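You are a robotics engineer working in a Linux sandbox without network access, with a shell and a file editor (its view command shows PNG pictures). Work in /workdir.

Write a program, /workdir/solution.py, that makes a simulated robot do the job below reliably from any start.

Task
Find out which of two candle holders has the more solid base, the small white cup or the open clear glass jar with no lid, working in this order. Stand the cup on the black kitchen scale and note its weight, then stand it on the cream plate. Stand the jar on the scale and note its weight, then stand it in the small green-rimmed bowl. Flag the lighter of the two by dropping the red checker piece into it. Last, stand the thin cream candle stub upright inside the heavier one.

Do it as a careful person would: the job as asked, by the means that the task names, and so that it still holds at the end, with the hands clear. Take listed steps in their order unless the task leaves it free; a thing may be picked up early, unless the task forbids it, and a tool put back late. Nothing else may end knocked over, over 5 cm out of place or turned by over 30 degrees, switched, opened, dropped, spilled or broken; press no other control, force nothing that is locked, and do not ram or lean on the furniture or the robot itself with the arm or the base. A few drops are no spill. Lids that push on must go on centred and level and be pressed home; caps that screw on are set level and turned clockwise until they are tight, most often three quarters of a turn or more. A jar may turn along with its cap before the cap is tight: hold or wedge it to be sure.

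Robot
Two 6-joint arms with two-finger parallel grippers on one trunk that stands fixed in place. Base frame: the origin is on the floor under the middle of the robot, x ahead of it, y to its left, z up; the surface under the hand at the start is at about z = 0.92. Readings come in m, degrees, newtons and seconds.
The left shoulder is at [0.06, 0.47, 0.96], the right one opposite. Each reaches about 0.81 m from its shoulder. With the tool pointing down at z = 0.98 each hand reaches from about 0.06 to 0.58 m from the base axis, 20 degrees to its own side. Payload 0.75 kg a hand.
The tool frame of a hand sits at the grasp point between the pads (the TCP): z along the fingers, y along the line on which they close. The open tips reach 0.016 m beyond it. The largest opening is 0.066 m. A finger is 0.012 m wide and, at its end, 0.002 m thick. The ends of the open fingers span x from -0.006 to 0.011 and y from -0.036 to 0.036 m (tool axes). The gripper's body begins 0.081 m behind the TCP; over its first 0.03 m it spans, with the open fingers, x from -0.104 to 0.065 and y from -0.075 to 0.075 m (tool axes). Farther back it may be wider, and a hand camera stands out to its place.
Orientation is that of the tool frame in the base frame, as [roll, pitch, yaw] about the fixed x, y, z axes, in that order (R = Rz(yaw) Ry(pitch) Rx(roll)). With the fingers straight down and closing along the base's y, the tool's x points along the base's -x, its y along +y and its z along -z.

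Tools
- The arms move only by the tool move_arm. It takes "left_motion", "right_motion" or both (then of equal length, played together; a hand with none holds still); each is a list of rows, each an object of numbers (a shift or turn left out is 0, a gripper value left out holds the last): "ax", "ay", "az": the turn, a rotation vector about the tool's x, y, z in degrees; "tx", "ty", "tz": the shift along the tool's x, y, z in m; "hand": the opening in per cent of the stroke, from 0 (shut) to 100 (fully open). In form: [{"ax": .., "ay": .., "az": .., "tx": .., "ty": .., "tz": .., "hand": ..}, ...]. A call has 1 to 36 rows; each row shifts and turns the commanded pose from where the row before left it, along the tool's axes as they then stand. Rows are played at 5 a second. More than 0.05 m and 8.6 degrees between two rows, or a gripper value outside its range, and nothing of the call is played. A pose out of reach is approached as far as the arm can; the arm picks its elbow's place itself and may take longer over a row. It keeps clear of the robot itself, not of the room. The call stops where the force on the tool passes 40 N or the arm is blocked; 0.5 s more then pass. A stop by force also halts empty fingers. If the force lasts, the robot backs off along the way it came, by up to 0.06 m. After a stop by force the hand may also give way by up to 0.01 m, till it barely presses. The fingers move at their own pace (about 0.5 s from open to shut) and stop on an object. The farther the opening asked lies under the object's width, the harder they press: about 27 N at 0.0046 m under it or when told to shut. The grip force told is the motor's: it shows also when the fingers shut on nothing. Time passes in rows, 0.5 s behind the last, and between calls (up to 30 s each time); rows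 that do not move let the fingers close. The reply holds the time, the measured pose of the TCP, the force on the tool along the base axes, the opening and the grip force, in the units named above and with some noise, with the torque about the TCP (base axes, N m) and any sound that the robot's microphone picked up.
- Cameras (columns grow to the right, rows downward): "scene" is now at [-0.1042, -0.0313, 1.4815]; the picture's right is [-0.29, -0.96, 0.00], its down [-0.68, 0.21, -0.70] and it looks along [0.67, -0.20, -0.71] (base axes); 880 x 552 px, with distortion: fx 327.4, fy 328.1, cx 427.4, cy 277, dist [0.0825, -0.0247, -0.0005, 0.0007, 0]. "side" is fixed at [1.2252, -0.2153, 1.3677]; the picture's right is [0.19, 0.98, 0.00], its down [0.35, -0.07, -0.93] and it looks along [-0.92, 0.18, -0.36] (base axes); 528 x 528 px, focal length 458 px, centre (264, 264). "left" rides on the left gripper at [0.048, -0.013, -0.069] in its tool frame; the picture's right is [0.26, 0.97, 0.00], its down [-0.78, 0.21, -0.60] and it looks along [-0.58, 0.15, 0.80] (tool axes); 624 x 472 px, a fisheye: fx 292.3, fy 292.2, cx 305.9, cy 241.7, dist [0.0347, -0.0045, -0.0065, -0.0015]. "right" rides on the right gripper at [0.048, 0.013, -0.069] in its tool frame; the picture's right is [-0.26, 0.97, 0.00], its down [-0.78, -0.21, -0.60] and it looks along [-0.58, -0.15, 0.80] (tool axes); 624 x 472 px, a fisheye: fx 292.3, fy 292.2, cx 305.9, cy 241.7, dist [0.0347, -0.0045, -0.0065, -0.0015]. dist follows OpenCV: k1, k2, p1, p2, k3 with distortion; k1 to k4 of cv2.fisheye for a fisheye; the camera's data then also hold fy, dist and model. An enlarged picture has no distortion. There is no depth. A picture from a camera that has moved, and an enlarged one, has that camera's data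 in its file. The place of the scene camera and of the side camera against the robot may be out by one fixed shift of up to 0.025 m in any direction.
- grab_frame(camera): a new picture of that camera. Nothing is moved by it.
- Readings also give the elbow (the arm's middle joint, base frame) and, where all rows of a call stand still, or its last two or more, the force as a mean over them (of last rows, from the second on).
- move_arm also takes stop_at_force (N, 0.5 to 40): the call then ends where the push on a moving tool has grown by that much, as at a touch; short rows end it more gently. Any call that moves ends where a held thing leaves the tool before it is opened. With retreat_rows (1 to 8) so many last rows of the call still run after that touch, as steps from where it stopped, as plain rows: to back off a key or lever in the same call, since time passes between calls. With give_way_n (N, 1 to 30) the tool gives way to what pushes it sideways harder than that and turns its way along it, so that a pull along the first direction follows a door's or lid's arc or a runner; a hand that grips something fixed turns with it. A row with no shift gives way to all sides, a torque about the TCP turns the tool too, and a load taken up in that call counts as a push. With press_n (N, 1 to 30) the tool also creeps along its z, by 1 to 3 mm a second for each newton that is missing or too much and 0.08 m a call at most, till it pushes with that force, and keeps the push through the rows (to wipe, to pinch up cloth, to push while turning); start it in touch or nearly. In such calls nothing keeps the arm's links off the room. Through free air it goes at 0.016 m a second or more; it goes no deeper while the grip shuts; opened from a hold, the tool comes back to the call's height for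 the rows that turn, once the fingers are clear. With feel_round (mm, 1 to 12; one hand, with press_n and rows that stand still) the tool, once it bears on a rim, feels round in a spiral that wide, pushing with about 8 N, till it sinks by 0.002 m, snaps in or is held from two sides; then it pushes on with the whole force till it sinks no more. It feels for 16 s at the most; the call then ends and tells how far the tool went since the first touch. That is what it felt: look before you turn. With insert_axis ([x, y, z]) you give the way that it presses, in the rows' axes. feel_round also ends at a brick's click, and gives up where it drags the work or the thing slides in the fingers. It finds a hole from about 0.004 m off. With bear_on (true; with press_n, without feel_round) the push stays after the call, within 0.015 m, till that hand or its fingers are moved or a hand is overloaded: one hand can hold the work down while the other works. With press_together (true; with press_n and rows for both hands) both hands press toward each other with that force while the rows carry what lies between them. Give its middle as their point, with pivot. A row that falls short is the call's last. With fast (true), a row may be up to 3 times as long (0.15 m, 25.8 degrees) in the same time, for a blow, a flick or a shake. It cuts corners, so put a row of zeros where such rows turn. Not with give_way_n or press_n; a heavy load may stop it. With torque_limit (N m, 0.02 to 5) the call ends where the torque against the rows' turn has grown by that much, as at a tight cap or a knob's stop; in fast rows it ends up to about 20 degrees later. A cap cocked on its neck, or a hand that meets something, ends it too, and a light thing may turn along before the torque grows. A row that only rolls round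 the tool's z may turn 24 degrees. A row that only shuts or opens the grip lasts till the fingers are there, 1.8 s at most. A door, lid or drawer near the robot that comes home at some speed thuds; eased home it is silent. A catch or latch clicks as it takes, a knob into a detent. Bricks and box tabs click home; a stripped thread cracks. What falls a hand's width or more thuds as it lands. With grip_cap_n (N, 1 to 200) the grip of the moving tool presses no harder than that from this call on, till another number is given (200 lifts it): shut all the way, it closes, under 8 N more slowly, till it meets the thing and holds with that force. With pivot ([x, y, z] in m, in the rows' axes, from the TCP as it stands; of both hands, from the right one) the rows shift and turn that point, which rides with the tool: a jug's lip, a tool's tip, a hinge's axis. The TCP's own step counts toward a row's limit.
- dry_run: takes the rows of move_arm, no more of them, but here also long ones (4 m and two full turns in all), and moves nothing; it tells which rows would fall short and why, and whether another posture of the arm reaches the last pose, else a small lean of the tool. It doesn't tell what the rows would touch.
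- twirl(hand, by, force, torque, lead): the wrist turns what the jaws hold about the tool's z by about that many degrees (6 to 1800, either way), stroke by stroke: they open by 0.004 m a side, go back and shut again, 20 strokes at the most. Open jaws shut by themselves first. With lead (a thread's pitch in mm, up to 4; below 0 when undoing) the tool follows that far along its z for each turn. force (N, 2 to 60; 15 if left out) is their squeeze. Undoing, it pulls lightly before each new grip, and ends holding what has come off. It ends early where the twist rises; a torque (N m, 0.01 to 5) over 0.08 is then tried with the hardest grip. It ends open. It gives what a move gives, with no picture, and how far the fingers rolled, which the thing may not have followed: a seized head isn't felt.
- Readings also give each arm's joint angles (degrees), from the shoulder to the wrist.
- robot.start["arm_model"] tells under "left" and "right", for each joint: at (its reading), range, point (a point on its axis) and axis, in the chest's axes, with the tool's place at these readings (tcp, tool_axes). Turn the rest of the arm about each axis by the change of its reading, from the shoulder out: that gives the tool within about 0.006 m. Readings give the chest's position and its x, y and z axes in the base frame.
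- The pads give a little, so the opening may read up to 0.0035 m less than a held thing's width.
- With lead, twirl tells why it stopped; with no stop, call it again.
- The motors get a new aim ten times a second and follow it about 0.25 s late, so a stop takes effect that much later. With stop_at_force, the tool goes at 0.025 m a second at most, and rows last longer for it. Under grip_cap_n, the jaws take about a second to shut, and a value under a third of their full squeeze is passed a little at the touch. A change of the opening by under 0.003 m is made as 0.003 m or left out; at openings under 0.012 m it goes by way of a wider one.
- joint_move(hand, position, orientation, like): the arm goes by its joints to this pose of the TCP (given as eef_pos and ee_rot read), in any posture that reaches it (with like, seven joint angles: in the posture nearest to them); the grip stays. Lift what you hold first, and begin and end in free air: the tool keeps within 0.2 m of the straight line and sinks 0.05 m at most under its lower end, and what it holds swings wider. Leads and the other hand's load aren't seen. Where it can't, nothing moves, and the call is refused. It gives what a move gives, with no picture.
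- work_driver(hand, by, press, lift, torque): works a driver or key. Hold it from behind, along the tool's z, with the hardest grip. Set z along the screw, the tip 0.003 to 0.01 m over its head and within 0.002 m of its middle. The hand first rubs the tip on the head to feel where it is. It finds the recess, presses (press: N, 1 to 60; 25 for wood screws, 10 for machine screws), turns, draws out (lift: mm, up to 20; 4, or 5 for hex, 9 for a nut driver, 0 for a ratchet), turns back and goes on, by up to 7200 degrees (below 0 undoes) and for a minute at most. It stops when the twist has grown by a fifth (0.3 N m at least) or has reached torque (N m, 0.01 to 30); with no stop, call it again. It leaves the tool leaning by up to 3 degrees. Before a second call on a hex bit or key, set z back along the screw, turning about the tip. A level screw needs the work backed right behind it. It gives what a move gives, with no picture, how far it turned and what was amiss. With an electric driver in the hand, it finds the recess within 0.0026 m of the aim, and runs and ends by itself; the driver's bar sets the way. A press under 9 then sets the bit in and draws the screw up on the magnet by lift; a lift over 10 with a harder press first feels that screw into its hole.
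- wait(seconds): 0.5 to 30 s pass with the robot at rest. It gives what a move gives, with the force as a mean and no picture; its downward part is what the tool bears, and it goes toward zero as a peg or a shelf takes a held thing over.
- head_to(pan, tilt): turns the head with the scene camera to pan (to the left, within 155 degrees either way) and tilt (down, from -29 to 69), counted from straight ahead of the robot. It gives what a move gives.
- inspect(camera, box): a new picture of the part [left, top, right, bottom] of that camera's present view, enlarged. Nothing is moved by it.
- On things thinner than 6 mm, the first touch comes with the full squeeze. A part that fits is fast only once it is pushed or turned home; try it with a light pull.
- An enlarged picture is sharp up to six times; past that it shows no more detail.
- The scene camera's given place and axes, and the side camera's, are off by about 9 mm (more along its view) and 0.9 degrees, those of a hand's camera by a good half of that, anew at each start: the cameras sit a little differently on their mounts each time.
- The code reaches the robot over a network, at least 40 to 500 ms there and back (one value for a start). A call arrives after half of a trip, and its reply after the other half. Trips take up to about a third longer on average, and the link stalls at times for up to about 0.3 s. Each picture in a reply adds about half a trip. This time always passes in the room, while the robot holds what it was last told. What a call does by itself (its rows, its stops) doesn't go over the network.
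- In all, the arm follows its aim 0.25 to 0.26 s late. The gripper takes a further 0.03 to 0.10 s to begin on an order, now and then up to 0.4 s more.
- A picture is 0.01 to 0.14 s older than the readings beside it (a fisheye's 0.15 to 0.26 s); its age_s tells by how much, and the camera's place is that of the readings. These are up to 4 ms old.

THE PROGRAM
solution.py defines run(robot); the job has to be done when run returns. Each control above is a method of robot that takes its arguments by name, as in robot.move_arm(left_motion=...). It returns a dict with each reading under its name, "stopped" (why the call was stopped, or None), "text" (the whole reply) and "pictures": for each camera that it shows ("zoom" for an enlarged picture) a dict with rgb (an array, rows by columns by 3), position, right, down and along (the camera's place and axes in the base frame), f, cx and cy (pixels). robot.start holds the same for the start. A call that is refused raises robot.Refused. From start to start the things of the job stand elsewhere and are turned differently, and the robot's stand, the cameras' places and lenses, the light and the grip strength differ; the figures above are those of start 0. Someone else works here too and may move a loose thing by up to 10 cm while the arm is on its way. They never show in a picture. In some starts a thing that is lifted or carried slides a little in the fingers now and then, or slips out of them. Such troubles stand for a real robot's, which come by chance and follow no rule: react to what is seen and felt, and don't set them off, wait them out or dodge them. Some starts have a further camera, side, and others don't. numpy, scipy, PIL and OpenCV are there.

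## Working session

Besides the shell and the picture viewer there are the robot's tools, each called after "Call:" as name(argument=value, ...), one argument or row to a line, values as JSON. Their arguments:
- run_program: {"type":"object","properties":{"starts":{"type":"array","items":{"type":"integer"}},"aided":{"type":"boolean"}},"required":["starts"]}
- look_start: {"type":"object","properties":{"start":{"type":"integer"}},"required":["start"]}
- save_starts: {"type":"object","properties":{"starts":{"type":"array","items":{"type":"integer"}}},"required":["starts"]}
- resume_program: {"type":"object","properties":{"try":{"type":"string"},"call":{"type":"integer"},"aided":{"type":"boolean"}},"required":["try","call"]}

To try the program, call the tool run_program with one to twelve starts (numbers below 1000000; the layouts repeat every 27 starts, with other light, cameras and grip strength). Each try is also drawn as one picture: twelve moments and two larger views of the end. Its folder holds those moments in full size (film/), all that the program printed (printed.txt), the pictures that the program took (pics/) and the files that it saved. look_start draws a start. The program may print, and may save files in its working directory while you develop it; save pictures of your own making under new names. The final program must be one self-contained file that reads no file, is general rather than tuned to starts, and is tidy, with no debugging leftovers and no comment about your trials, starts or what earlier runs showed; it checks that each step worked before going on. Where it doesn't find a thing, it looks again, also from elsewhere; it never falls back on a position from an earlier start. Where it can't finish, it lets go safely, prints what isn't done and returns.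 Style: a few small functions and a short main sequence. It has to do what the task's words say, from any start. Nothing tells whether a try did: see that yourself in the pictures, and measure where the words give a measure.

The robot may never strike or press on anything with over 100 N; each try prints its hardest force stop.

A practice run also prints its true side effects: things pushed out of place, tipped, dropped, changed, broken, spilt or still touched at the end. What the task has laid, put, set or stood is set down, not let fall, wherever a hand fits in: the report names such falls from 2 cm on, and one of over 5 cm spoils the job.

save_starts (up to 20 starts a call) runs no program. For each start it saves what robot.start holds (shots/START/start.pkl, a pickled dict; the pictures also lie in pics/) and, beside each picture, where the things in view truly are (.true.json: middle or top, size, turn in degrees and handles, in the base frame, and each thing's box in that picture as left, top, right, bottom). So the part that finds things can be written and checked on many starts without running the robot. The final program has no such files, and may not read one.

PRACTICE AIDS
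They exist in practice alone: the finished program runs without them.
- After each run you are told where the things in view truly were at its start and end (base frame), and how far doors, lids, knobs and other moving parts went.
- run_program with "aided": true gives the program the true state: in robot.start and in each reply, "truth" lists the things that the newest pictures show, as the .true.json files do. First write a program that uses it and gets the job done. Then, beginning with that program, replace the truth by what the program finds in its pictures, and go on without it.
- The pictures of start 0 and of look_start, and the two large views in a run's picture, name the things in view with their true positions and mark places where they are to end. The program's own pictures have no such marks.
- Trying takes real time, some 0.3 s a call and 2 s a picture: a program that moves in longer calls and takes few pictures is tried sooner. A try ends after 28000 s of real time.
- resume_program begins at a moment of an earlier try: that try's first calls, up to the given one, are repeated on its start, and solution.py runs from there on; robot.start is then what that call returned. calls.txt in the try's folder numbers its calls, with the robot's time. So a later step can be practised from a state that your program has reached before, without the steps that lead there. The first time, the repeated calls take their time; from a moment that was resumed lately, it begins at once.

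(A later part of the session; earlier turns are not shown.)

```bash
def _log(*a): print(*a, file=_dbg, flush=True)
def _mm(v): return '[' + ' '.join('%.1f' % (x * 1000) for x in v) + ']'
class Recorder:
    def __init__(s, robot):
        s._r = robot; s.start = robot.start; s.Refused = robot.Refused; s.n = 0; s.log = []; s.tag = ''
        s.truth = {t['name']: t for t in robot.start.get('truth', [])}
        s.last = {k: v for k, v in robot.start.items() if k not in ('pictures', 'text', 'truth')}
    def __getattr__(s, name):
        f = getattr(s._r, name)
        def call(**k):
            s.n += 1
            r = f(**k)
            fresh = {t['name']: t for t in r.get('truth', [])}
            s.truth = {**s.truth, **fresh}
            s.last = {**s.last, **{a: v for a, v in r.items() if a not in ('pictures', 'text', 'truth')}}
            if r.get('stopped'): _log('STOP', s.n, r['stopped'][:110])
            for a, v in r.items():
                if 'sound' in a or 'heard' in a: _log('SOUND', s.n, a, v)
            s.log.append(dict(n=s.n, name=name, args=k, tag=s.tag, read=s.last, truth=s.truth, fresh=list(fresh), pics=list(r.get('pictures', {})), finds=[]))
            return r
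        return call
def _wrap(cls, name, after=None, before=None):
    f = getattr(cls, name)
    def g(self, *a, **k):
        b = before(self, *a, **k) if before else None
        r = f(self, *a, **k)
        if after: after(self, r, b, *a, **k)
        return r
    setattr(cls, name, g)
_N = dict(cup='espresso cup', jar='mason jar', plate='side plate', bowl='pudding basin', checker='checker', candle='candle stub', scale='kitchen scale')
def _found(v, r, b, thing, top, shifts, *a, **k):
    e = [e for e in REC.log if e['pics']][-1]; e['finds'].append(dict(name=thing.name, top=r[0], turn=r[1].as_rotvec(), match=r[2], eye=v.eye, axes=v.axes, guess=top, shifts=shifts))
    t = REC.truth.get(_N[thing.name]); s = ''
    if t and 'centre' in t:
        p = np.array(t['centre']) + UP * thing.height / 2 - (heading(np.radians(t['yaw'])).apply([0.0195, 0, 0]) if thing.name == 'cup' else 0); s = f"TRUE {_mm(p)} tilt {t.get('tilt')} yaw {t.get('yaw')}"
    _log(' ', 'scene' if e['args']['camera'] == 'scene' else 'find', e['n'], thing.name, _mm(r[0]), 'd', _mm(r[0] - top), np.round(r[1].as_rotvec(degrees=True), 1), 'm %.2f' % r[2], s)
_wrap(View, 'find', _found)
_wrap(View, 'text', lambda v, r, b, *a: _log('text', r))
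_wrap(Arm, 'move', lambda s, r, b, pos, rot, *a, **k: _log('    mv', REC.n, s.side[0], s.reply['time'], 'd', _mm(pos - b), 'err', _mm(s.pos - pos), '%.1f' % np.degrees((s.rot * rot.inv()).magnitude()), 'F', s.reply[s.side + '_force'], 'w', s.width), lambda s, *a, **k: s.pos)
_wrap(Arm, 'grip', lambda s, r, b, o: _log('  grip', REC.n, o, s.width, s.reply[s.side + '_finger_force'], 'shift', _mm(s.pos - b)), lambda s, *a: s.pos)
_wrap(Arm, 'align', lambda s, r, b, *a: _log('align', s.side, 'cam', _mm(s.camera_shift), 'offset', _mm(s.offset), np.round(s.skew.as_rotvec(degrees=True), 1)))
_wrap(Arm, 'touch_down', lambda s, r, b, *a: _log('  touch', r, _mm(s.pos - b)), lambda s, *a: s.pos)
def _carry(s):
    z = s.pick_rot.apply(UP); yaw = np.arctan2(z[1], z[0])
    _log('CARRY', REC.n, s.thing.name, s.place.name, s.arm.side, s.grip.spot, 'tilt %.0f swing %.0f handle %.0f cost %.2f' % (np.degrees(np.arccos(-z[2])), np.degrees(yaw - s.arm.bearing(s.thing.top)), (np.degrees(s.thing.yaw - yaw) + 180) % 360 - 180, s.cost()), 'skew', np.round(s.arm.skew.as_rotvec(degrees=True), 1))
_wrap(Carry, 'run', None, _carry)
for _m in ('pick', 'travel', 'lower', 'let_go'):
    _wrap(Carry, _m, None, lambda s, *a, _m=_m, **k: (setattr(REC, 'tag', f'{_m} {s.thing.name} {s.place.name}'), _log(' ' + _m)))
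_init = Setback.__init__
Setback.__init__ = lambda s, m: (_log('SETBACK', REC.n, m), _init(s, m))[1]
_run = run
def run(robot):
    global REC
    REC = Recorder(robot)
    try: _run(REC)
    finally: _pk.dump(REC.log, open('log.pkl', 'wb'))
E
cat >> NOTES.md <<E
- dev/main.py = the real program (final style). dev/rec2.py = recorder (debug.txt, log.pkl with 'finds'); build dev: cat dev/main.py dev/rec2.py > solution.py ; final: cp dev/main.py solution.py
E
cat > dev/t_plan.py <<'E'
import sys,types,time; sys.path.insert(0,'/workdir/dev')
from main import *; from common import load,truth; import tr
for s in range(27):
    rb=types.SimpleNamespace(start=load(s)); T=truth(s); tb=Table.__new__(Table); tb.arms=[Arm(rb,x) for x in('left','right')]; tb.things=describe_things()
    scale, plate, bowl, jar, cup, checker, candle = tb.things
    try:
        for t in tb.things: t.top=tr.top(T,t.name)
    except KeyError as e: print(s,'no',e); continue
    cup.yaw=np.radians(T['espresso cup']['yaw']); print('%2d'%s,end=' '); t0=time.time()
    for a,b in((cup,scale),(cup,plate),(jar,scale),(jar,bowl),(checker,jar),(candle,cup)):
        c=plan(tb,a,b)
        if c is None: print('NONE',end='|'); a.top=b.seat()+UP*a.height; continue
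        z=c.pick_rot.apply(UP); yaw=np.arctan2(z[1],z[0]); el=min(c.arm.angles(c.hand_at(t,r),r)[2] for t,r in((a.top,c.pick_rot),(c.goal()[0],c.put_rot)))
        print(c.arm.side[0]+str(a.grips.index(c.grip)),'t%2.0f s%3.0f e%2.0f %.1f'%(np.degrees(np.arccos(-z[2])),np.degrees(yaw-c.arm.bearing(a.top)),np.degrees(el),c.cost()),'h%4.0f'%((np.degrees(a.yaw-yaw)+180)%360-180) if a is cup else '',end='|')
        a.yaw+=c.arm.bearing(b.seat())-yaw; a.top=b.seat()+UP*a.height
    print(round(time.time()-t0),flush=True)
E
export OMP_NUM_THREADS=1 OPENBLAS_NUM_THREADS=1; python3 dev/t_plan.py
```

```text
 0 r0 t30 s  0 e55 0.4 h -40|l0 t50 s 12 e54 0.8 h  56|r0 t42 s  0 e56 0.6 |r0 t14 s  0 e67 0.2 |r0 t10 s  0 e70 0.2 |l0 t18 s  0 e63 0.3 |3
 1 r0 t58 s-24 e49 1.3 h  33|l0 t50 s-24 e55 0.9 h 159|r0 t38 s -0 e53 0.6 |r0 t26 s  0 e61 0.4 |r0 t14 s  0 e67 0.2 |l0 t18 s  0 e66 0.3 |3
 2 r0 t54 s-24 e52 1.0 h -16|l0 t50 s 24 e55 1.0 h  61|r0 t42 s  0 e55 0.6 |r0 t26 s -0 e61 0.4 |r0 t14 s  0 e74 0.2 |l0 t14 s  0 e69 0.2 |3
 3 r0 t50 s  0 e56 0.7 h-159|l0 t26 s  0 e54 0.4 h -49|r0 t26 s  0 e59 0.4 |r0 t26 s -0 e59 0.4 |r0 t 6 s  0 e75 0.1 |l0 t 6 s  0 e70 0.1 |3
 4 r0 t42 s  0 e54 0.6 h -44|l0 t30 s 12 e59 0.5 h  54|r0 t54 s  0 e57 0.8 |r0 t26 s  0 e59 0.4 |r0 t18 s  0 e66 0.3 |l0 t 6 s  0 e75 0.1 |3
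 5 r0 t50 s  0 e55 0.7 h -40|l0 t46 s 12 e55 0.7 h  49|r0 t54 s  0 e55 0.8 |r0 t26 s  0 e61 0.4 |r0 t10 s  0 e70 0.2 |l0 t22 s  0 e66 0.3 |3
 6 l0 t34 s -0 e58 0.5 h  40|l0 t22 s  0 e63 0.3 h  40|r0 t46 s -0 e57 0.6 |r0 t34 s  0 e56 0.5 |r0 t 6 s  0 e79 0.1 |l0 t 6 s -0 e79 0.1 |3
 7 r0 t58 s-12 e52 1.0 h -55|l0 t26 s  0 e54 0.4 h  55|r0 t26 s -0 e59 0.4 |r0 t26 s -0 e59 0.4 |r0 t 6 s  0 e73 0.1 |l0 t 6 s  0 e77 0.1 |3
 8 l0 t42 s  0 e57 0.6 h  44|l0 t26 s  0 e54 0.4 h  44|r0 t38 s  0 e54 0.6 |r0 t26 s  0 e59 0.4 |r0 t 6 s -0 e80 0.1 |l0 t10 s  0 e72 0.1 |3
 9 r0 t30 s  0 e55 0.4 h -40|r0 t50 s -0 e53 0.8 h -40|r0 t38 s  0 e54 0.6 |r0 t14 s  0 e67 0.2 |r0 t 6 s  0 e78 0.1 |l0 t18 s  0 e62 0.3 |3
10 l0 t42 s  0 e57 0.6 h  44|l0 t26 s  0 e54 0.4 h  44|r0 t38 s  0 e57 0.5 |r0 t26 s -0 e59 0.4 |r0 t14 s  0 e71 0.2 |l0 t 6 s -0 e73 0.1 |3
11 r0 t34 s-12 e55 0.7 h -21|r0 t50 s  0 e57 0.7 h -21|r0 t30 s  0 e58 0.4 |r0 t18 s  0 e71 0.3 |r0 t10 s 12 e73 0.2 |l0 t30 s  0 e55 0.4 |3
12 r0 t50 s -0 e55 0.7 h -40|l0 t46 s 12 e55 0.7 h  49|r0 t46 s  0 e55 0.7 |r0 t26 s  0 e61 0.4 |r0 t18 s -0 e71 0.3 |l0 t18 s  0 e65 0.3 |3
13 l0 t34 s -0 e58 0.5 h  40|l0 t22 s  0 e63 0.3 h  40|r0 t34 s  0 e56 0.5 |r0 t34 s  0 e56 0.5 |r0 t10 s -0 e72 0.2 |l0 t10 s -0 e74 0.1 |3
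14 l0 t42 s  0 e57 0.6 h  44|l0 t26 s  0 e54 0.4 h  44|r0 t26 s  0 e59 0.4 |r0 t26 s -0 e59 0.4 |r0 t 6 s  0 e95 0.1 |l0 t10 s  0 e72 0.1 |3
15 r0 t58 s-12 e43 1.9 h 156|l0 t34 s-36 e56 0.7 h -58|r0 t26 s -0 e59 0.4 |r0 t26 s -0 e59 0.4 |r0 t 6 s  0 e81 0.1 |l0 t10 s  0 e72 0.1 |3
16 l0 t58 s  0 e50 1.1 h -18|l0 t26 s  0 e54 0.4 h -18|r0 t42 s  0 e53 0.6 |r0 t26 s -0 e59 0.4 |r0 t14 s  0 e70 0.2 |l0 t10 s -0 e72 0.1 |3
17 r0 t50 s -0 e55 0.7 h -40|l0 t46 s 12 e55 0.7 h  49|r0 t34 s  0 e56 0.5 |r0 t26 s  0 e61 0.4 |r0 t 6 s -0 e81 0.1 |l0 t14 s  0 e68 0.2 |3
18 r0 t50 s  0 e55 0.7 h -40|l0 t46 s 12 e55 0.7 h  49|r0 t26 s  0 e61 0.4 |r0 t26 s  0 e61 0.4 |r0 t 6 s  0 e84 0.1 |l0 t26 s  0 e60 0.4 |3
19 l0 t54 s  0 e54 0.8 h  44|l0 t26 s  0 e54 0.4 h  44|r0 t38 s  0 e56 0.5 |r0 t26 s  0 e59 0.4 |r0 t22 s  0 e64 0.3 |l0 t 6 s  0 e73 0.1 |3
20 r0 t50 s  0 e55 0.7 h -40|l0 t46 s 12 e55 0.7 h  49|r0 t42 s  0 e57 0.6 |r0 t26 s -0 e61 0.4 |r0 t14 s -0 e73 0.2 |l0 t22 s  0 e61 0.3 |3
21 l0 t42 s  0 e57 0.6 h  44|l0 t26 s  0 e54 0.4 h  44|r0 t30 s  0 e55 0.4 |r0 t26 s  0 e59 0.4 |r0 t10 s  0 e74 0.1 |l0 t 6 s -0 e73 0.1 |3
22 l0 t42 s  0 e57 0.6 h  44|l0 t26 s  0 e54 0.4 h  44|r0 t30 s  0 e60 0.4 |r0 t26 s  0 e59 0.4 |r0 t 6 s -0 e76 0.1 |l0 t 6 s  0 e73 0.1 |3
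23 r0 t50 s  0 e55 0.7 h -40|l0 t46 s 12 e55 0.7 h  49|r0 t42 s  0 e56 0.6 |r0 t26 s  0 e56 0.4 |r0 t30 s -0 e60 0.4 |l0 t14 s  0 e67 0.2 |3
24 l0 t42 s  0 e57 0.6 h  44|l0 t26 s  0 e54 0.4 h  44|r0 t54 s  0 e58 0.8 |r0 t26 s  0 e59 0.4 |r0 t26 s -0 e64 0.4 |l0 t10 s  0 e72 0.1 |3
25 l0 t42 s  0 e57 0.6 h  44|l0 t26 s  0 e54 0.4 h  44|r0 t34 s  0 e54 0.5 |r0 t26 s  0 e59 0.4 |r0 t10 s -0 e73 0.1 |l0 t 6 s -0 e74 0.1 |3
26 r0 t54 s-12 e53 1.1 h 156|l0 t34 s-36 e56 0.7 h -58|r0 t38 s  0 e58 0.5 |r0 t26 s  0 e59 0.4 |r0 t10 s  0 e75 0.1 |l0 t 6 s  0 e72 0.1 |3
```

```bash
cd /workdir; wc -l dev/main.py; sed -n 1,420p dev/main.py
```

```text
718 dev/main.py
"""Weighs the cup and the jar, flags the lighter with the checker and stands the candle in the heavier.

Things are found by fitting their outlines to the edges in a picture: roughly with the head's
camera, finely with the hand's. A thing's place is the middle of its top. Units: m and radians.
"""
from collections import namedtuple
from dataclasses import dataclass
from itertools import product

import cv2
import numpy as np
from numpy.linalg import norm
from scipy import ndimage
from scipy.spatial.transform import Rotation

TABLE = 0.92
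AREA_MIDDLE, AREA_HALF = np.array([0.49, -0.07, TABLE]), np.array([0.3, 0.5, 0])
UP = np.array([0.0, 0.0, 1.0])
LEVEL = Rotation.identity()
ATTEMPTS = 6
RNG = np.random.default_rng(0)

# Joint offsets under gravity, and the play that friction adds against the direction of motion.
SAG = np.radians([0, -1.6, -0.4, 0, -0.15, 0])
PLAY = np.radians([0.11, 1.0, 0.4, 0.1, 0.18, 0.12])

# In the tool frame: where the fingers nip, a finger's outline and corners, the camera and the rail.
NIP = np.array([0.0026, 0, 0.0135])
FINGER_OUTLINE = np.array([[-0.0149, 0.0035, -0.0185], [-0.0022, 0, 0.0165], [0.0074, 0, 0.0165],
                           [0.0074, 0.0024, 0.0165], [0.0145, 0.0172, -0.0185]])
FINGER_CORNERS = np.array([[x, y, 0.0165 - back] for back in (0, 0.012, 0.025, 0.04, 0.06)
                           for x in (-0.0022 - 0.36 * back, 0.0074 + 0.25 * back)
                           for y in (0.1 * back, 0.0024 + 0.42 * back)])
HAND_BODY = np.array([[0.064, y, -0.068] for y in (-0.025, 0, 0.025)]
                     + [[0.025, y, -0.075] for y in (-0.075, -0.04, 0, 0.04, 0.075)])

GLYPHS = """
.+###+. ..##+.. .+###+. .+###+. ...+##. +#####+ .+###+. ####### .+###+. .+###+. .###+##
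+##+##+ ####+.. +##+### +##+##+ ...###. +#++++. +##++#+ +++++## +##.+#+ ###+##+ ##+.+##
##+..## +.+#+.. ++...## ++...## ..####. +#+.... ##..... ....##. ##...## ##...## ##...##
##...## ..+#+.. ....+## ....##. .+#.##. +#####+ ##+##+. ...+#+. .##+##. ##...## ##...##
##...## ..+#+.. ...+##. ..+##+. .#+.##. +#+.+## ###+##+ ...##.. .#####. +##+### ##...##
##...## ..+#+.. ..##+.. ....+#+ ##..##. .....## ##...## ..##+.. +#+..## .+##+## +######
##+..## ..+#+.. .##+... ++...## ####### ++...## ##...## ..##... ##...## .....## ..+..##
+##+##+ ..###.. ###+++. ###+### ....##. ###+##+ +##+### .+##... +#+.+## +#++##. .#+.+#+
.+###+. ####### ####### .+###+. ....##. .+###+. .+###+. .+#+... .+###+. .+###+. .+###+."""

# Mixes of red, green and blue in which a thing stands out from what is around it.
PALE, CREAM, RED, DARK = (-0.4, 0, 1), (0.1, 0, 0.8), (0.6, -1, 0), (-0.4, 0, 0)

# A curve on a round thing, each value given for both ends. Its angle from the side that faces the
# camera is `graze` times the angle of the silhouette plus `turn`. It is shifted outward in the
# picture by `swell`; `sign` tells whether the tint rises (1) or falls (-1) inward, or either (0).
Curve = namedtuple("Curve", "radius height graze turn swell sign", defaults=(0, 0, 0, 1))
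# Where the fingers nip (ahead, aside, up from the top), their opening before and after in per
# cent, the least width that they read when they hold, and how much the grip is disliked.
Grip = namedtuple("Grip", "spot opening release least_width cost")


class Setback(Exception):
    """A step did not work out."""


@dataclass(eq=False)
class Thing:
    name: str
    height: float
    radius: float
    tint: tuple
    curves: list
    least_match: float
    floor: float = 0  # height of the surface on which it takes other things
    mouth: float = 0  # radius within which it takes them
    grips: tuple = ()
    box: tuple = (0, 0)  # half sides, to which the radius adds
    top: np.ndarray = None
    yaw: float = 0
    under: "Thing" = None

    def seat(self):
        """The point on which another thing is to stand."""
        ahead = 0.018 if any(self.box) else 0
        return self.top + heading(self.yaw).apply([ahead, 0, self.floor - self.height])

    def handle(self):
        """Points along the handle, if there is one."""
        arc = [[0.045, 0, -0.011], [0.058, 0, -0.014], [0.065, 0, -0.025], [0.058, 0, -0.039]]
        return self.top + heading(self.yaw).apply(arc) if self.name == "cup" else np.empty((0, 3))

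    def distance(self, points):
        """How far points are from the body; negative inside it."""
        local = heading(-self.yaw).apply(points - self.top)
        beside = norm(np.maximum(abs(local[:, :2]) - self.box, 0), axis=1) - self.radius
        return np.maximum(beside, local[:, 2])

    def outline(self, tops, turns, eye):
        """Points on the curves seen from the eye, by pose, curve and point; their swell and sign."""
        share = np.linspace(0.04, 0.96, 12)
        ends = np.array([[np.broadcast_to(value, 2) for value in curve] for curve in self.curves])
        radius, height, graze, turn, swell, sign = (ends[..., :1] + np.diff(ends) * share).swapaxes(0, 1)
        x, y, _ = ((eye - tops)[:, None] @ turns).T[:, 0, :, None, None]
        if any(self.box):
            flat = np.exp(1j * turn) * (1 + 1.7j * (share - 0.5))
            flat = flat.real * self.box[0] + 1j * flat.imag * self.box[1]
            height = np.where(x * np.cos(turn) + y * np.sin(turn) > 0.1, 0.002, height)
        else:
            silhouette = np.arccos(np.minimum(radius / np.hypot(x, y), 0.6))
            flat = radius * np.exp(1j * np.float32(np.arctan2(y, x) + graze * silhouette + turn))
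        local = np.stack(np.broadcast_arrays(flat.real, flat.imag, height - self.height), -1)
        return local @ turns.transpose(0, 2, 1)[:, None] + tops[:, None, None], swell, sign


def ring(radius, height, sign, swell=0):
    return [Curve(radius, height, 0, half, swell, sign) for half in ((-np.pi, 0), (0, np.pi))]


def drum(radii, heights):
    """The near edge of the base, one side, the far edge of the top and the other side."""
    return [Curve(radii[0], heights[0], (-1, 1)), Curve(radii, heights, 1),
            Curve(radii[1], heights[1], (1, -1), (0, 2 * np.pi)), Curve(radii[::-1], heights[::-1], -1)]


def describe_things():
    beads = [curve for height in (0.0875, 0.0823, 0.0775, 0.002) for sign in (1, -1)
             for curve in ring(0.028, height, sign, 0.0014 * sign)]
    wick = [Curve(0, (0.063, 0.069), swell=0.0007 * sign, sign=-sign) for sign in (1, -1)]
    astride = [Grip((0, 0, -0.022), 100, 100, 0.054, 0), Grip((0, 0, -0.012), 100, 100, 0.054, 0.25)]
    by_wall = [Grip((0.007, side, -0.01), 58, 55, 0.002, 0.8) for side in (0.029, -0.029)]
    return [
        Thing("scale", 0.018, 0.002, DARK, [Curve(0, 0.018, turn=n * np.pi / 2) for n in range(4)], 0.3,
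              floor=0.018, mouth=0.07, box=(0.109, 0.084)),
        Thing("plate", 0.024, 0.1, PALE, ring(0.099, 0.022, 1), 0.25, floor=0.005, mouth=0.06),
        Thing("bowl", 0.045, 0.061, CREAM, ring(0.057, 0.045, 1) + ring(0.061, 0.044, 0), 0.24,
              floor=0.007, mouth=0.055),
        Thing("jar", 0.089, 0.034, PALE, beads, 0.19, floor=0.004, mouth=0.0245,
              grips=[Grip((0, 0, -0.012), 100, 100, 0.048, 0)]),
        Thing("cup", 0.058, 0.0312, PALE, drum((0.0297, 0.0312), (0, 0.058)) + ring(0.0272, 0.058, -1), 0.27,
              floor=0.006, mouth=0.0272, grips=astride + by_wall),
        Thing("checker", 0.009, 0.015, RED, drum((0.0146, 0.0146), (0.001, 0.0075))[::2], 0.22,
              grips=[Grip((0, 0, -0.0035), 75, 53, 0.023, 0)]),
        Thing("candle", 0.063, 0.0093, PALE,
              drum((0.009, 0.009), (0, 0.0625)) + [Curve(0.0088, 0.063, (-1, 1), sign=0)] + wick, 0.27,
              grips=[Grip((0, 0, -0.014), 70, 46, 0.013, 0)]),
    ]


def heading(yaw):
    return Rotation.from_rotvec(UP * yaw)


def pointing(yaw, tilt):
    """The tool leaning from straight down toward the yaw, its fingers closing level."""
    return Rotation.from_euler("ZY", [yaw, np.pi - tilt])


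def way_out(rot):
    """The line along which a hand comes and goes, scaled to a unit of height."""
    return UP - rot.apply(UP) * [1, 1, 0] / max(-rot.apply(UP)[2] - 0.1, 0.6)


def fingers(width):
    return [(FINGER_CORNERS + [0, width / 2, 0]) * [1, side, 1] for side in (1, -1)]


def search(score, spread, tries):
    """Differential evolution for the best score within plus or minus the spread."""
    pool = RNG.uniform(-1, 1, (tries, len(spread))) * spread
    marks = np.concatenate([score(part) for part in np.array_split(pool, tries // 500)])
    best = np.argsort(-marks)[:120]
    pool, marks = pool[best], marks[best]
    for _ in range(90):
        leaders = pool[RNG.choice(np.argsort(-marks)[:20], len(pool))]
        step = leaders - pool + RNG.permutation(pool) - RNG.permutation(pool)
        trial = np.clip(pool + RNG.uniform(0.1, 0.9, (len(pool), 1)) * step, -spread, spread)
        fresh = score(trial)
        better = fresh > marks
        pool[better], marks[better] = trial[better], fresh[better]
    return pool[marks.argmax()], marks.max()


class View:
    """A picture with its camera. Colours are judged against the wood of the table."""

    def __init__(self, picture):
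        self.picture = picture
        self.eye = np.array(picture["position"])
        self.axes = np.array([picture[key] for key in ("right", "down", "along")])
        rgb = np.float32(picture["rgb"]) + 1
        warmth = rgb[..., 1] - rgb[..., 2]
        wood = np.median(rgb[warmth >= np.percentile(warmth, 88)], axis=0)
        red, green, blue = cv2.split(cv2.GaussianBlur(rgb / wood, None, 1) + 0.05)
        self.colour = rgb / wood[0]
        self.redder = np.clip((0.92 - green / red) / 0.15, 0, 1)
        self.greyer = np.clip((blue / red - 1.15) / 0.35, 0, 1)

    def project(self, points):
        """Pixels as complex numbers: column + 1j * row."""
        lens = self.picture
        fisheye = lens.get("model") == "fisheye"
        x, y, z = np.tensordot(np.float32(self.axes), np.float32(points - self.eye), (1, -1))
        off = np.hypot(x, y) + 1e-9
        slope = np.arctan2(off, z) if fisheye else off / np.maximum(z, 0.01)
        terms = np.float32([1, *lens.get("dist", [])[:4 if fisheye else 2]])
        gain = slope * np.polyval(terms[::-1], slope ** 2) / off
        return lens["cx"] + lens["f"] * gain * x + 1j * (lens["cy"] + lens.get("fy", lens["f"]) * gain * y)

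    @staticmethod
    def sample(image, pixels):
        return cv2.remap(image, np.float32(pixels.real), np.float32(pixels.imag), cv2.INTER_LINEAR)

    def hide(self, points):
        """Disregards the part of the picture that the points span."""
        pixels = self.project(points)
        hull = cv2.convexHull(np.int32(np.c_[pixels.real, pixels.imag]))
        cv2.fillConvexPoly(self.greyer, hull, 0)
        cv2.polylines(self.greyer, [hull], True, 0, 14)

    def edges(self, tint):
        """Two fields of edge directions: the slope of the tint, and that of any colour, unsigned."""
        down, right = np.gradient(cv2.GaussianBlur(self.colour, None, 1.2), axis=(0, 1))
        slope = right + 1j * down
        fields = (slope @ np.float32(tint), 0.01), ((slope ** 2).sum(-1), 0.015 ** 2)
        likely = cv2.dilate(self.redder if tint == RED else self.greyer, np.ones((9, 9)))
        sharp = np.dstack([likely * field / (cv2.dilate(abs(field), np.ones((7, 7))) + faint)
                           for field, faint in fields]).view(np.float32)
        return 0.75 * (sharp + cv2.GaussianBlur(sharp, None, 4))

    def match(self, edges, points, swell=0, sign=1):
        """How well each set of curves lies on the edges, up to about 1."""
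        pixels = self.project(points)
        along = np.gradient(pixels, axis=-1)
        inward = -1j * along / (abs(along) + 1e-6)
        pixels = pixels - inward * swell * self.picture["f"] / norm(points[:, :, :1] - self.eye, axis=-1)
        seen = self.sample(edges, pixels.reshape(len(points), -1)).view(np.complex64).reshape(*pixels.shape, 2)
        return (0.62 * sign * seen[..., 0] / inward + 0.38 * seen[..., 1] / inward ** 2).real.mean((1, 2))

    def find(self, thing, top, shifts, turns=(0, 0, 0), turn=LEVEL):
        """The place, turn and match of the thing's best pose within these shifts and turns of a guess."""
        edges = self.edges(thing.tint)

        def score(poses):
            matrices = (Rotation.from_rotvec(poses[:, 3:]) * turn).as_matrix()
            return self.match(edges, *thing.outline(top + poses[:, :3], matrices, self.eye))

        pose, match = search(score, np.r_[shifts, turns], 40000 if max(shifts) > 0.05 else 8000)
        return top + pose[:3], Rotation.from_rotvec(pose[3:]) * turn, match

    def at_height(self, point, height):
        """The point at that height on the same line of sight."""
        return self.eye + (point - self.eye) * (height - self.eye[2]) / (point[2] - self.eye[2])

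    def handle_yaw(self, cup):
        turns = np.radians(np.arange(0, 360, 4))
        arcs = np.array([cup.top + heading(turn).apply(cup.handle() - cup.top) for turn in turns])
        paleness = self.sample(cv2.GaussianBlur(self.colour @ np.float32(PALE), None, 1.5), self.project(arcs))
        return cup.yaw + turns[np.argmax(paleness.min(1) + 0.3 * paleness.mean(1))]

    def text(self, middle, yaw):
        """The dark characters on a light display that lies level around the middle."""
        down, right = np.mgrid[-0.022:0.022:0.0002, -0.04:0.04:0.0002]
        points = middle - np.dstack([down, right, 0 * down]) @ heading(yaw).as_matrix().T
        grey = cv2.GaussianBlur(self.sample(self.picture["rgb"][..., 1], self.project(points)), None, 1.5)
        lit = cv2.threshold(grey, 0, 1, cv2.THRESH_OTSU)[1] > 0
        ink = ndimage.binary_fill_holes(lit) & ~lit
        boxes = sorted(ndimage.find_objects(ndimage.label(ink)[0]), key=lambda box: box[1].start)
        return "".join(character(ink[box]) for box in boxes if ink[box].sum() > 150)


def character(ink):
    glyphs = np.array([[".+#".index(dot) / 2 for dot in row] for row in GLYPHS.split()]).reshape(9, -1, 7)
    dots = cv2.resize(np.float32(ink), (7, 9), interpolation=cv2.INTER_AREA)
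    errors = ((glyphs - dots[:, None]) ** 2).mean((0, 2))
    return "0123456789g"[errors.argmin()] if errors.min() < 0.07 else "?"


class Joints:
    """An arm's geometry, in the terms of its own readings."""

    def __init__(self, start, side):
        model = start["arm_model"][side]
        chain = np.array([*model["point"][1::2], model["tcp"]])
        self.shoulder = chain[0] + start["chest position"]
        self.links = norm(np.diff(chain, axis=0), axis=1)
        self.ranges = np.radians(np.delete(model["range"], 2, 0)).T

    def pose(self, angles):
        upper, fore = Rotation.from_euler("ZY", [angles[:2], [angles[0], angles[1] + angles[2]]])
        tool = fore * Rotation.from_euler("ZYZ", angles[3:])
        return self.shoulder + self.links @ [link.apply(UP) for link in (upper, fore, tool)], tool

    def angles(self, pos, rot):
        upper, fore, tool = self.links
        wrist = pos - tool * rot.apply(UP) - self.shoulder
        yaw = np.arctan2(wrist[1], wrist[0])
        elbow = np.arccos(np.clip((wrist @ wrist - upper ** 2 - fore ** 2) / (2 * upper * fore), -1, 1))
        lean = np.arctan2(norm(wrist[:2]), wrist[2]) - np.angle(upper + fore * np.exp(1j * elbow))
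        hand = Rotation.from_euler("ZY", [yaw, lean + elbow]).inv() * rot
        return np.r_[yaw, lean, elbow, hand.as_euler("ZYZ")]

    def slack(self, angles):
        """Sag and play of each joint; the shoulder's grow with the reach."""
        reach = self.links[:2] @ np.sin(np.cumsum(angles[1:3]))
        lever = np.array([1, reach / 0.45, 1, 1, 1, 1])
        return lever * SAG, (0.25 + 0.75 * abs(lever)) * PLAY

    def aim(self, angles, drag):
        """What to command for the joints to rest at the angles, coming from the side told by drag."""
        sag, play = self.slack(angles)
        return angles + sag + play * drag


class Arm:
    """An arm and its camera. Its poses are the readings corrected by what that camera has shown."""

    def __init__(self, robot, side):
        self.robot, self.side, self.joints = robot, side, Joints(robot.start, side)
        self.reply, self.drag = robot.start, np.zeros(6)
        self.offset, self.skew, self.camera_shift = np.zeros(3), LEVEL, np.zeros(3)

    @property
    def pos(self):
        return self.offset + self.reply[self.side + "_eef_pos"]

    @property
    def rot(self):
        return Rotation.from_euler("xyz", self.reply[self.side + "_ee_rot"], degrees=True) * self.skew

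    @property
    def width(self):
        return self.reply[self.side + "_grip_width"]

    def holds(self, grip):
        return self.reply[self.side + "_finger_force"] > 8 and self.width > grip.least_width

    def angles(self, pos, rot):
        return self.joints.angles(pos - self.offset, rot * self.skew.inv())

    def bearing(self, point):
        x, y, _ = point - self.offset - self.joints.shoulder
        return np.arctan2(y, x)

    def strain(self, pos, rot):
        """Grows as the elbow straightens or a joint nears the end of its range."""
        angles, (low, high) = self.angles(pos, rot), self.joints.ranges
        beyond = abs(angles - np.clip(angles, low + 0.1, high - 0.1)).sum()
        return 10 * max(0, 1 - angles[2]) ** 2 + 20 * beyond

    def play(self, rows):
        self.reply = self.robot.move_arm(**{self.side + "_motion": rows + [{"tx": 0}]})

    def grip(self, opening):
        self.play([{"hand": opening}])

    def move(self, pos, rot, speed=0.1):
        """One straight move that allows for sag and friction."""
        shift, turn = pos - self.pos, (self.rot.inv() * rot).as_rotvec()
        count = min(34, 1 + int(max(5 * norm(shift) / speed, norm(turn) / 0.08)))
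        angles, drag, rows = self.angles(self.pos, self.rot), self.drag, []
        aim = self.joints.aim(angles, drag)
        for share in np.arange(1, count + 1) / count:
            before, (from_pos, from_rot) = angles, self.joints.pose(aim)
            angles = self.angles(self.pos + share * shift, self.rot * Rotation.from_rotvec(share * turn))
            drag = np.clip(drag + (angles - before) / 0.001, -1, 1)
            aim = self.joints.aim(angles, drag)
            to_pos, to_rot = self.joints.pose(aim)
            step = np.r_[from_rot.inv().apply(to_pos - from_pos), (from_rot.inv() * to_rot).as_rotvec(degrees=True)]
            rows.append(dict(zip(("tx", "ty", "tz", "ax", "ay", "az"), step.tolist())))
        self.play(rows)
        angles = self.angles(self.pos, self.rot)
        sag, play = self.joints.slack(angles)
        self.drag = np.clip(((0 if self.reply["stopped"] else aim - angles) - sag) / play, -1, 1)

    def reach(self, pos, rot, speed=0.05, tolerance=0.002):
        """Moves to the pose and corrects what is left, most finely along the line of the fingers."""
        self.move(pos, rot, speed)
        aside = rot.apply([0, 1, 0])
        for _ in range(4):
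            across = aside * (aside @ (pos - self.pos))
            rest = pos - self.pos - across
            step = across * (norm(across) > tolerance / 3) + rest * (norm(rest) > tolerance)
            if not step.any():
                return
            self.move(self.pos + step, rot if norm(step) > 0.01 else self.rot, speed)
        if norm(pos - self.pos) > 3 * tolerance:
            raise Setback(f"the {self.side} hand is held up on its way")

    def touch_down(self, depth):
        """Sinks in small steps; tells whether the hand was borne up within the depth."""
        start, rot, lag = self.pos, self.rot, 0
        while start[2] - self.pos[2] < depth:
            height = self.pos[2]
            self.move(np.r_[start[:2], height - 0.0025], rot)
            sunk = height - self.pos[2]
            lag = lag + 0.0025 - sunk if sunk < 0.0015 else 0
            if lag > 0.0035:
                return True
        return False

    def go_home(self):
        if self.pos[2] < TABLE + 0.15:
            self.move(self.pos + way_out(self.rot) * (TABLE + 0.17 - self.pos[2]), self.rot)
        self.reach(self.joints.shoulder + [0.25, 0, 0.2], pointing(0, 0.15), 0.15, 0.02)

    def view(self, hide_fingers=True):
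        view = View(self.robot.grab_frame(camera=self.side)["pictures"][self.side])
        turn = self.rot * self.skew * self.rot.inv()
        view.eye = self.pos + turn.apply(view.eye + self.offset - self.pos) + self.rot.apply(self.camera_shift)
        view.axes = turn.apply(view.axes)
        for finger in fingers(self.width) if hide_fingers else []:
            view.hide(self.pos + self.rot.apply(finger))
        return view

    def straighten(self, point, error):
        """Takes a turn seen in the room as an error of the tool's reading; gives the point without it."""
        self.skew = self.skew * self.rot.inv() * error.inv() * self.rot
        return self.pos + error.inv().apply(point - self.pos)

    def look(self, thing, spread):
        """Measures anew where a standing thing is. Wide things also show which way is up."""
        lean = 0.07 if thing.mouth else 0.02
```

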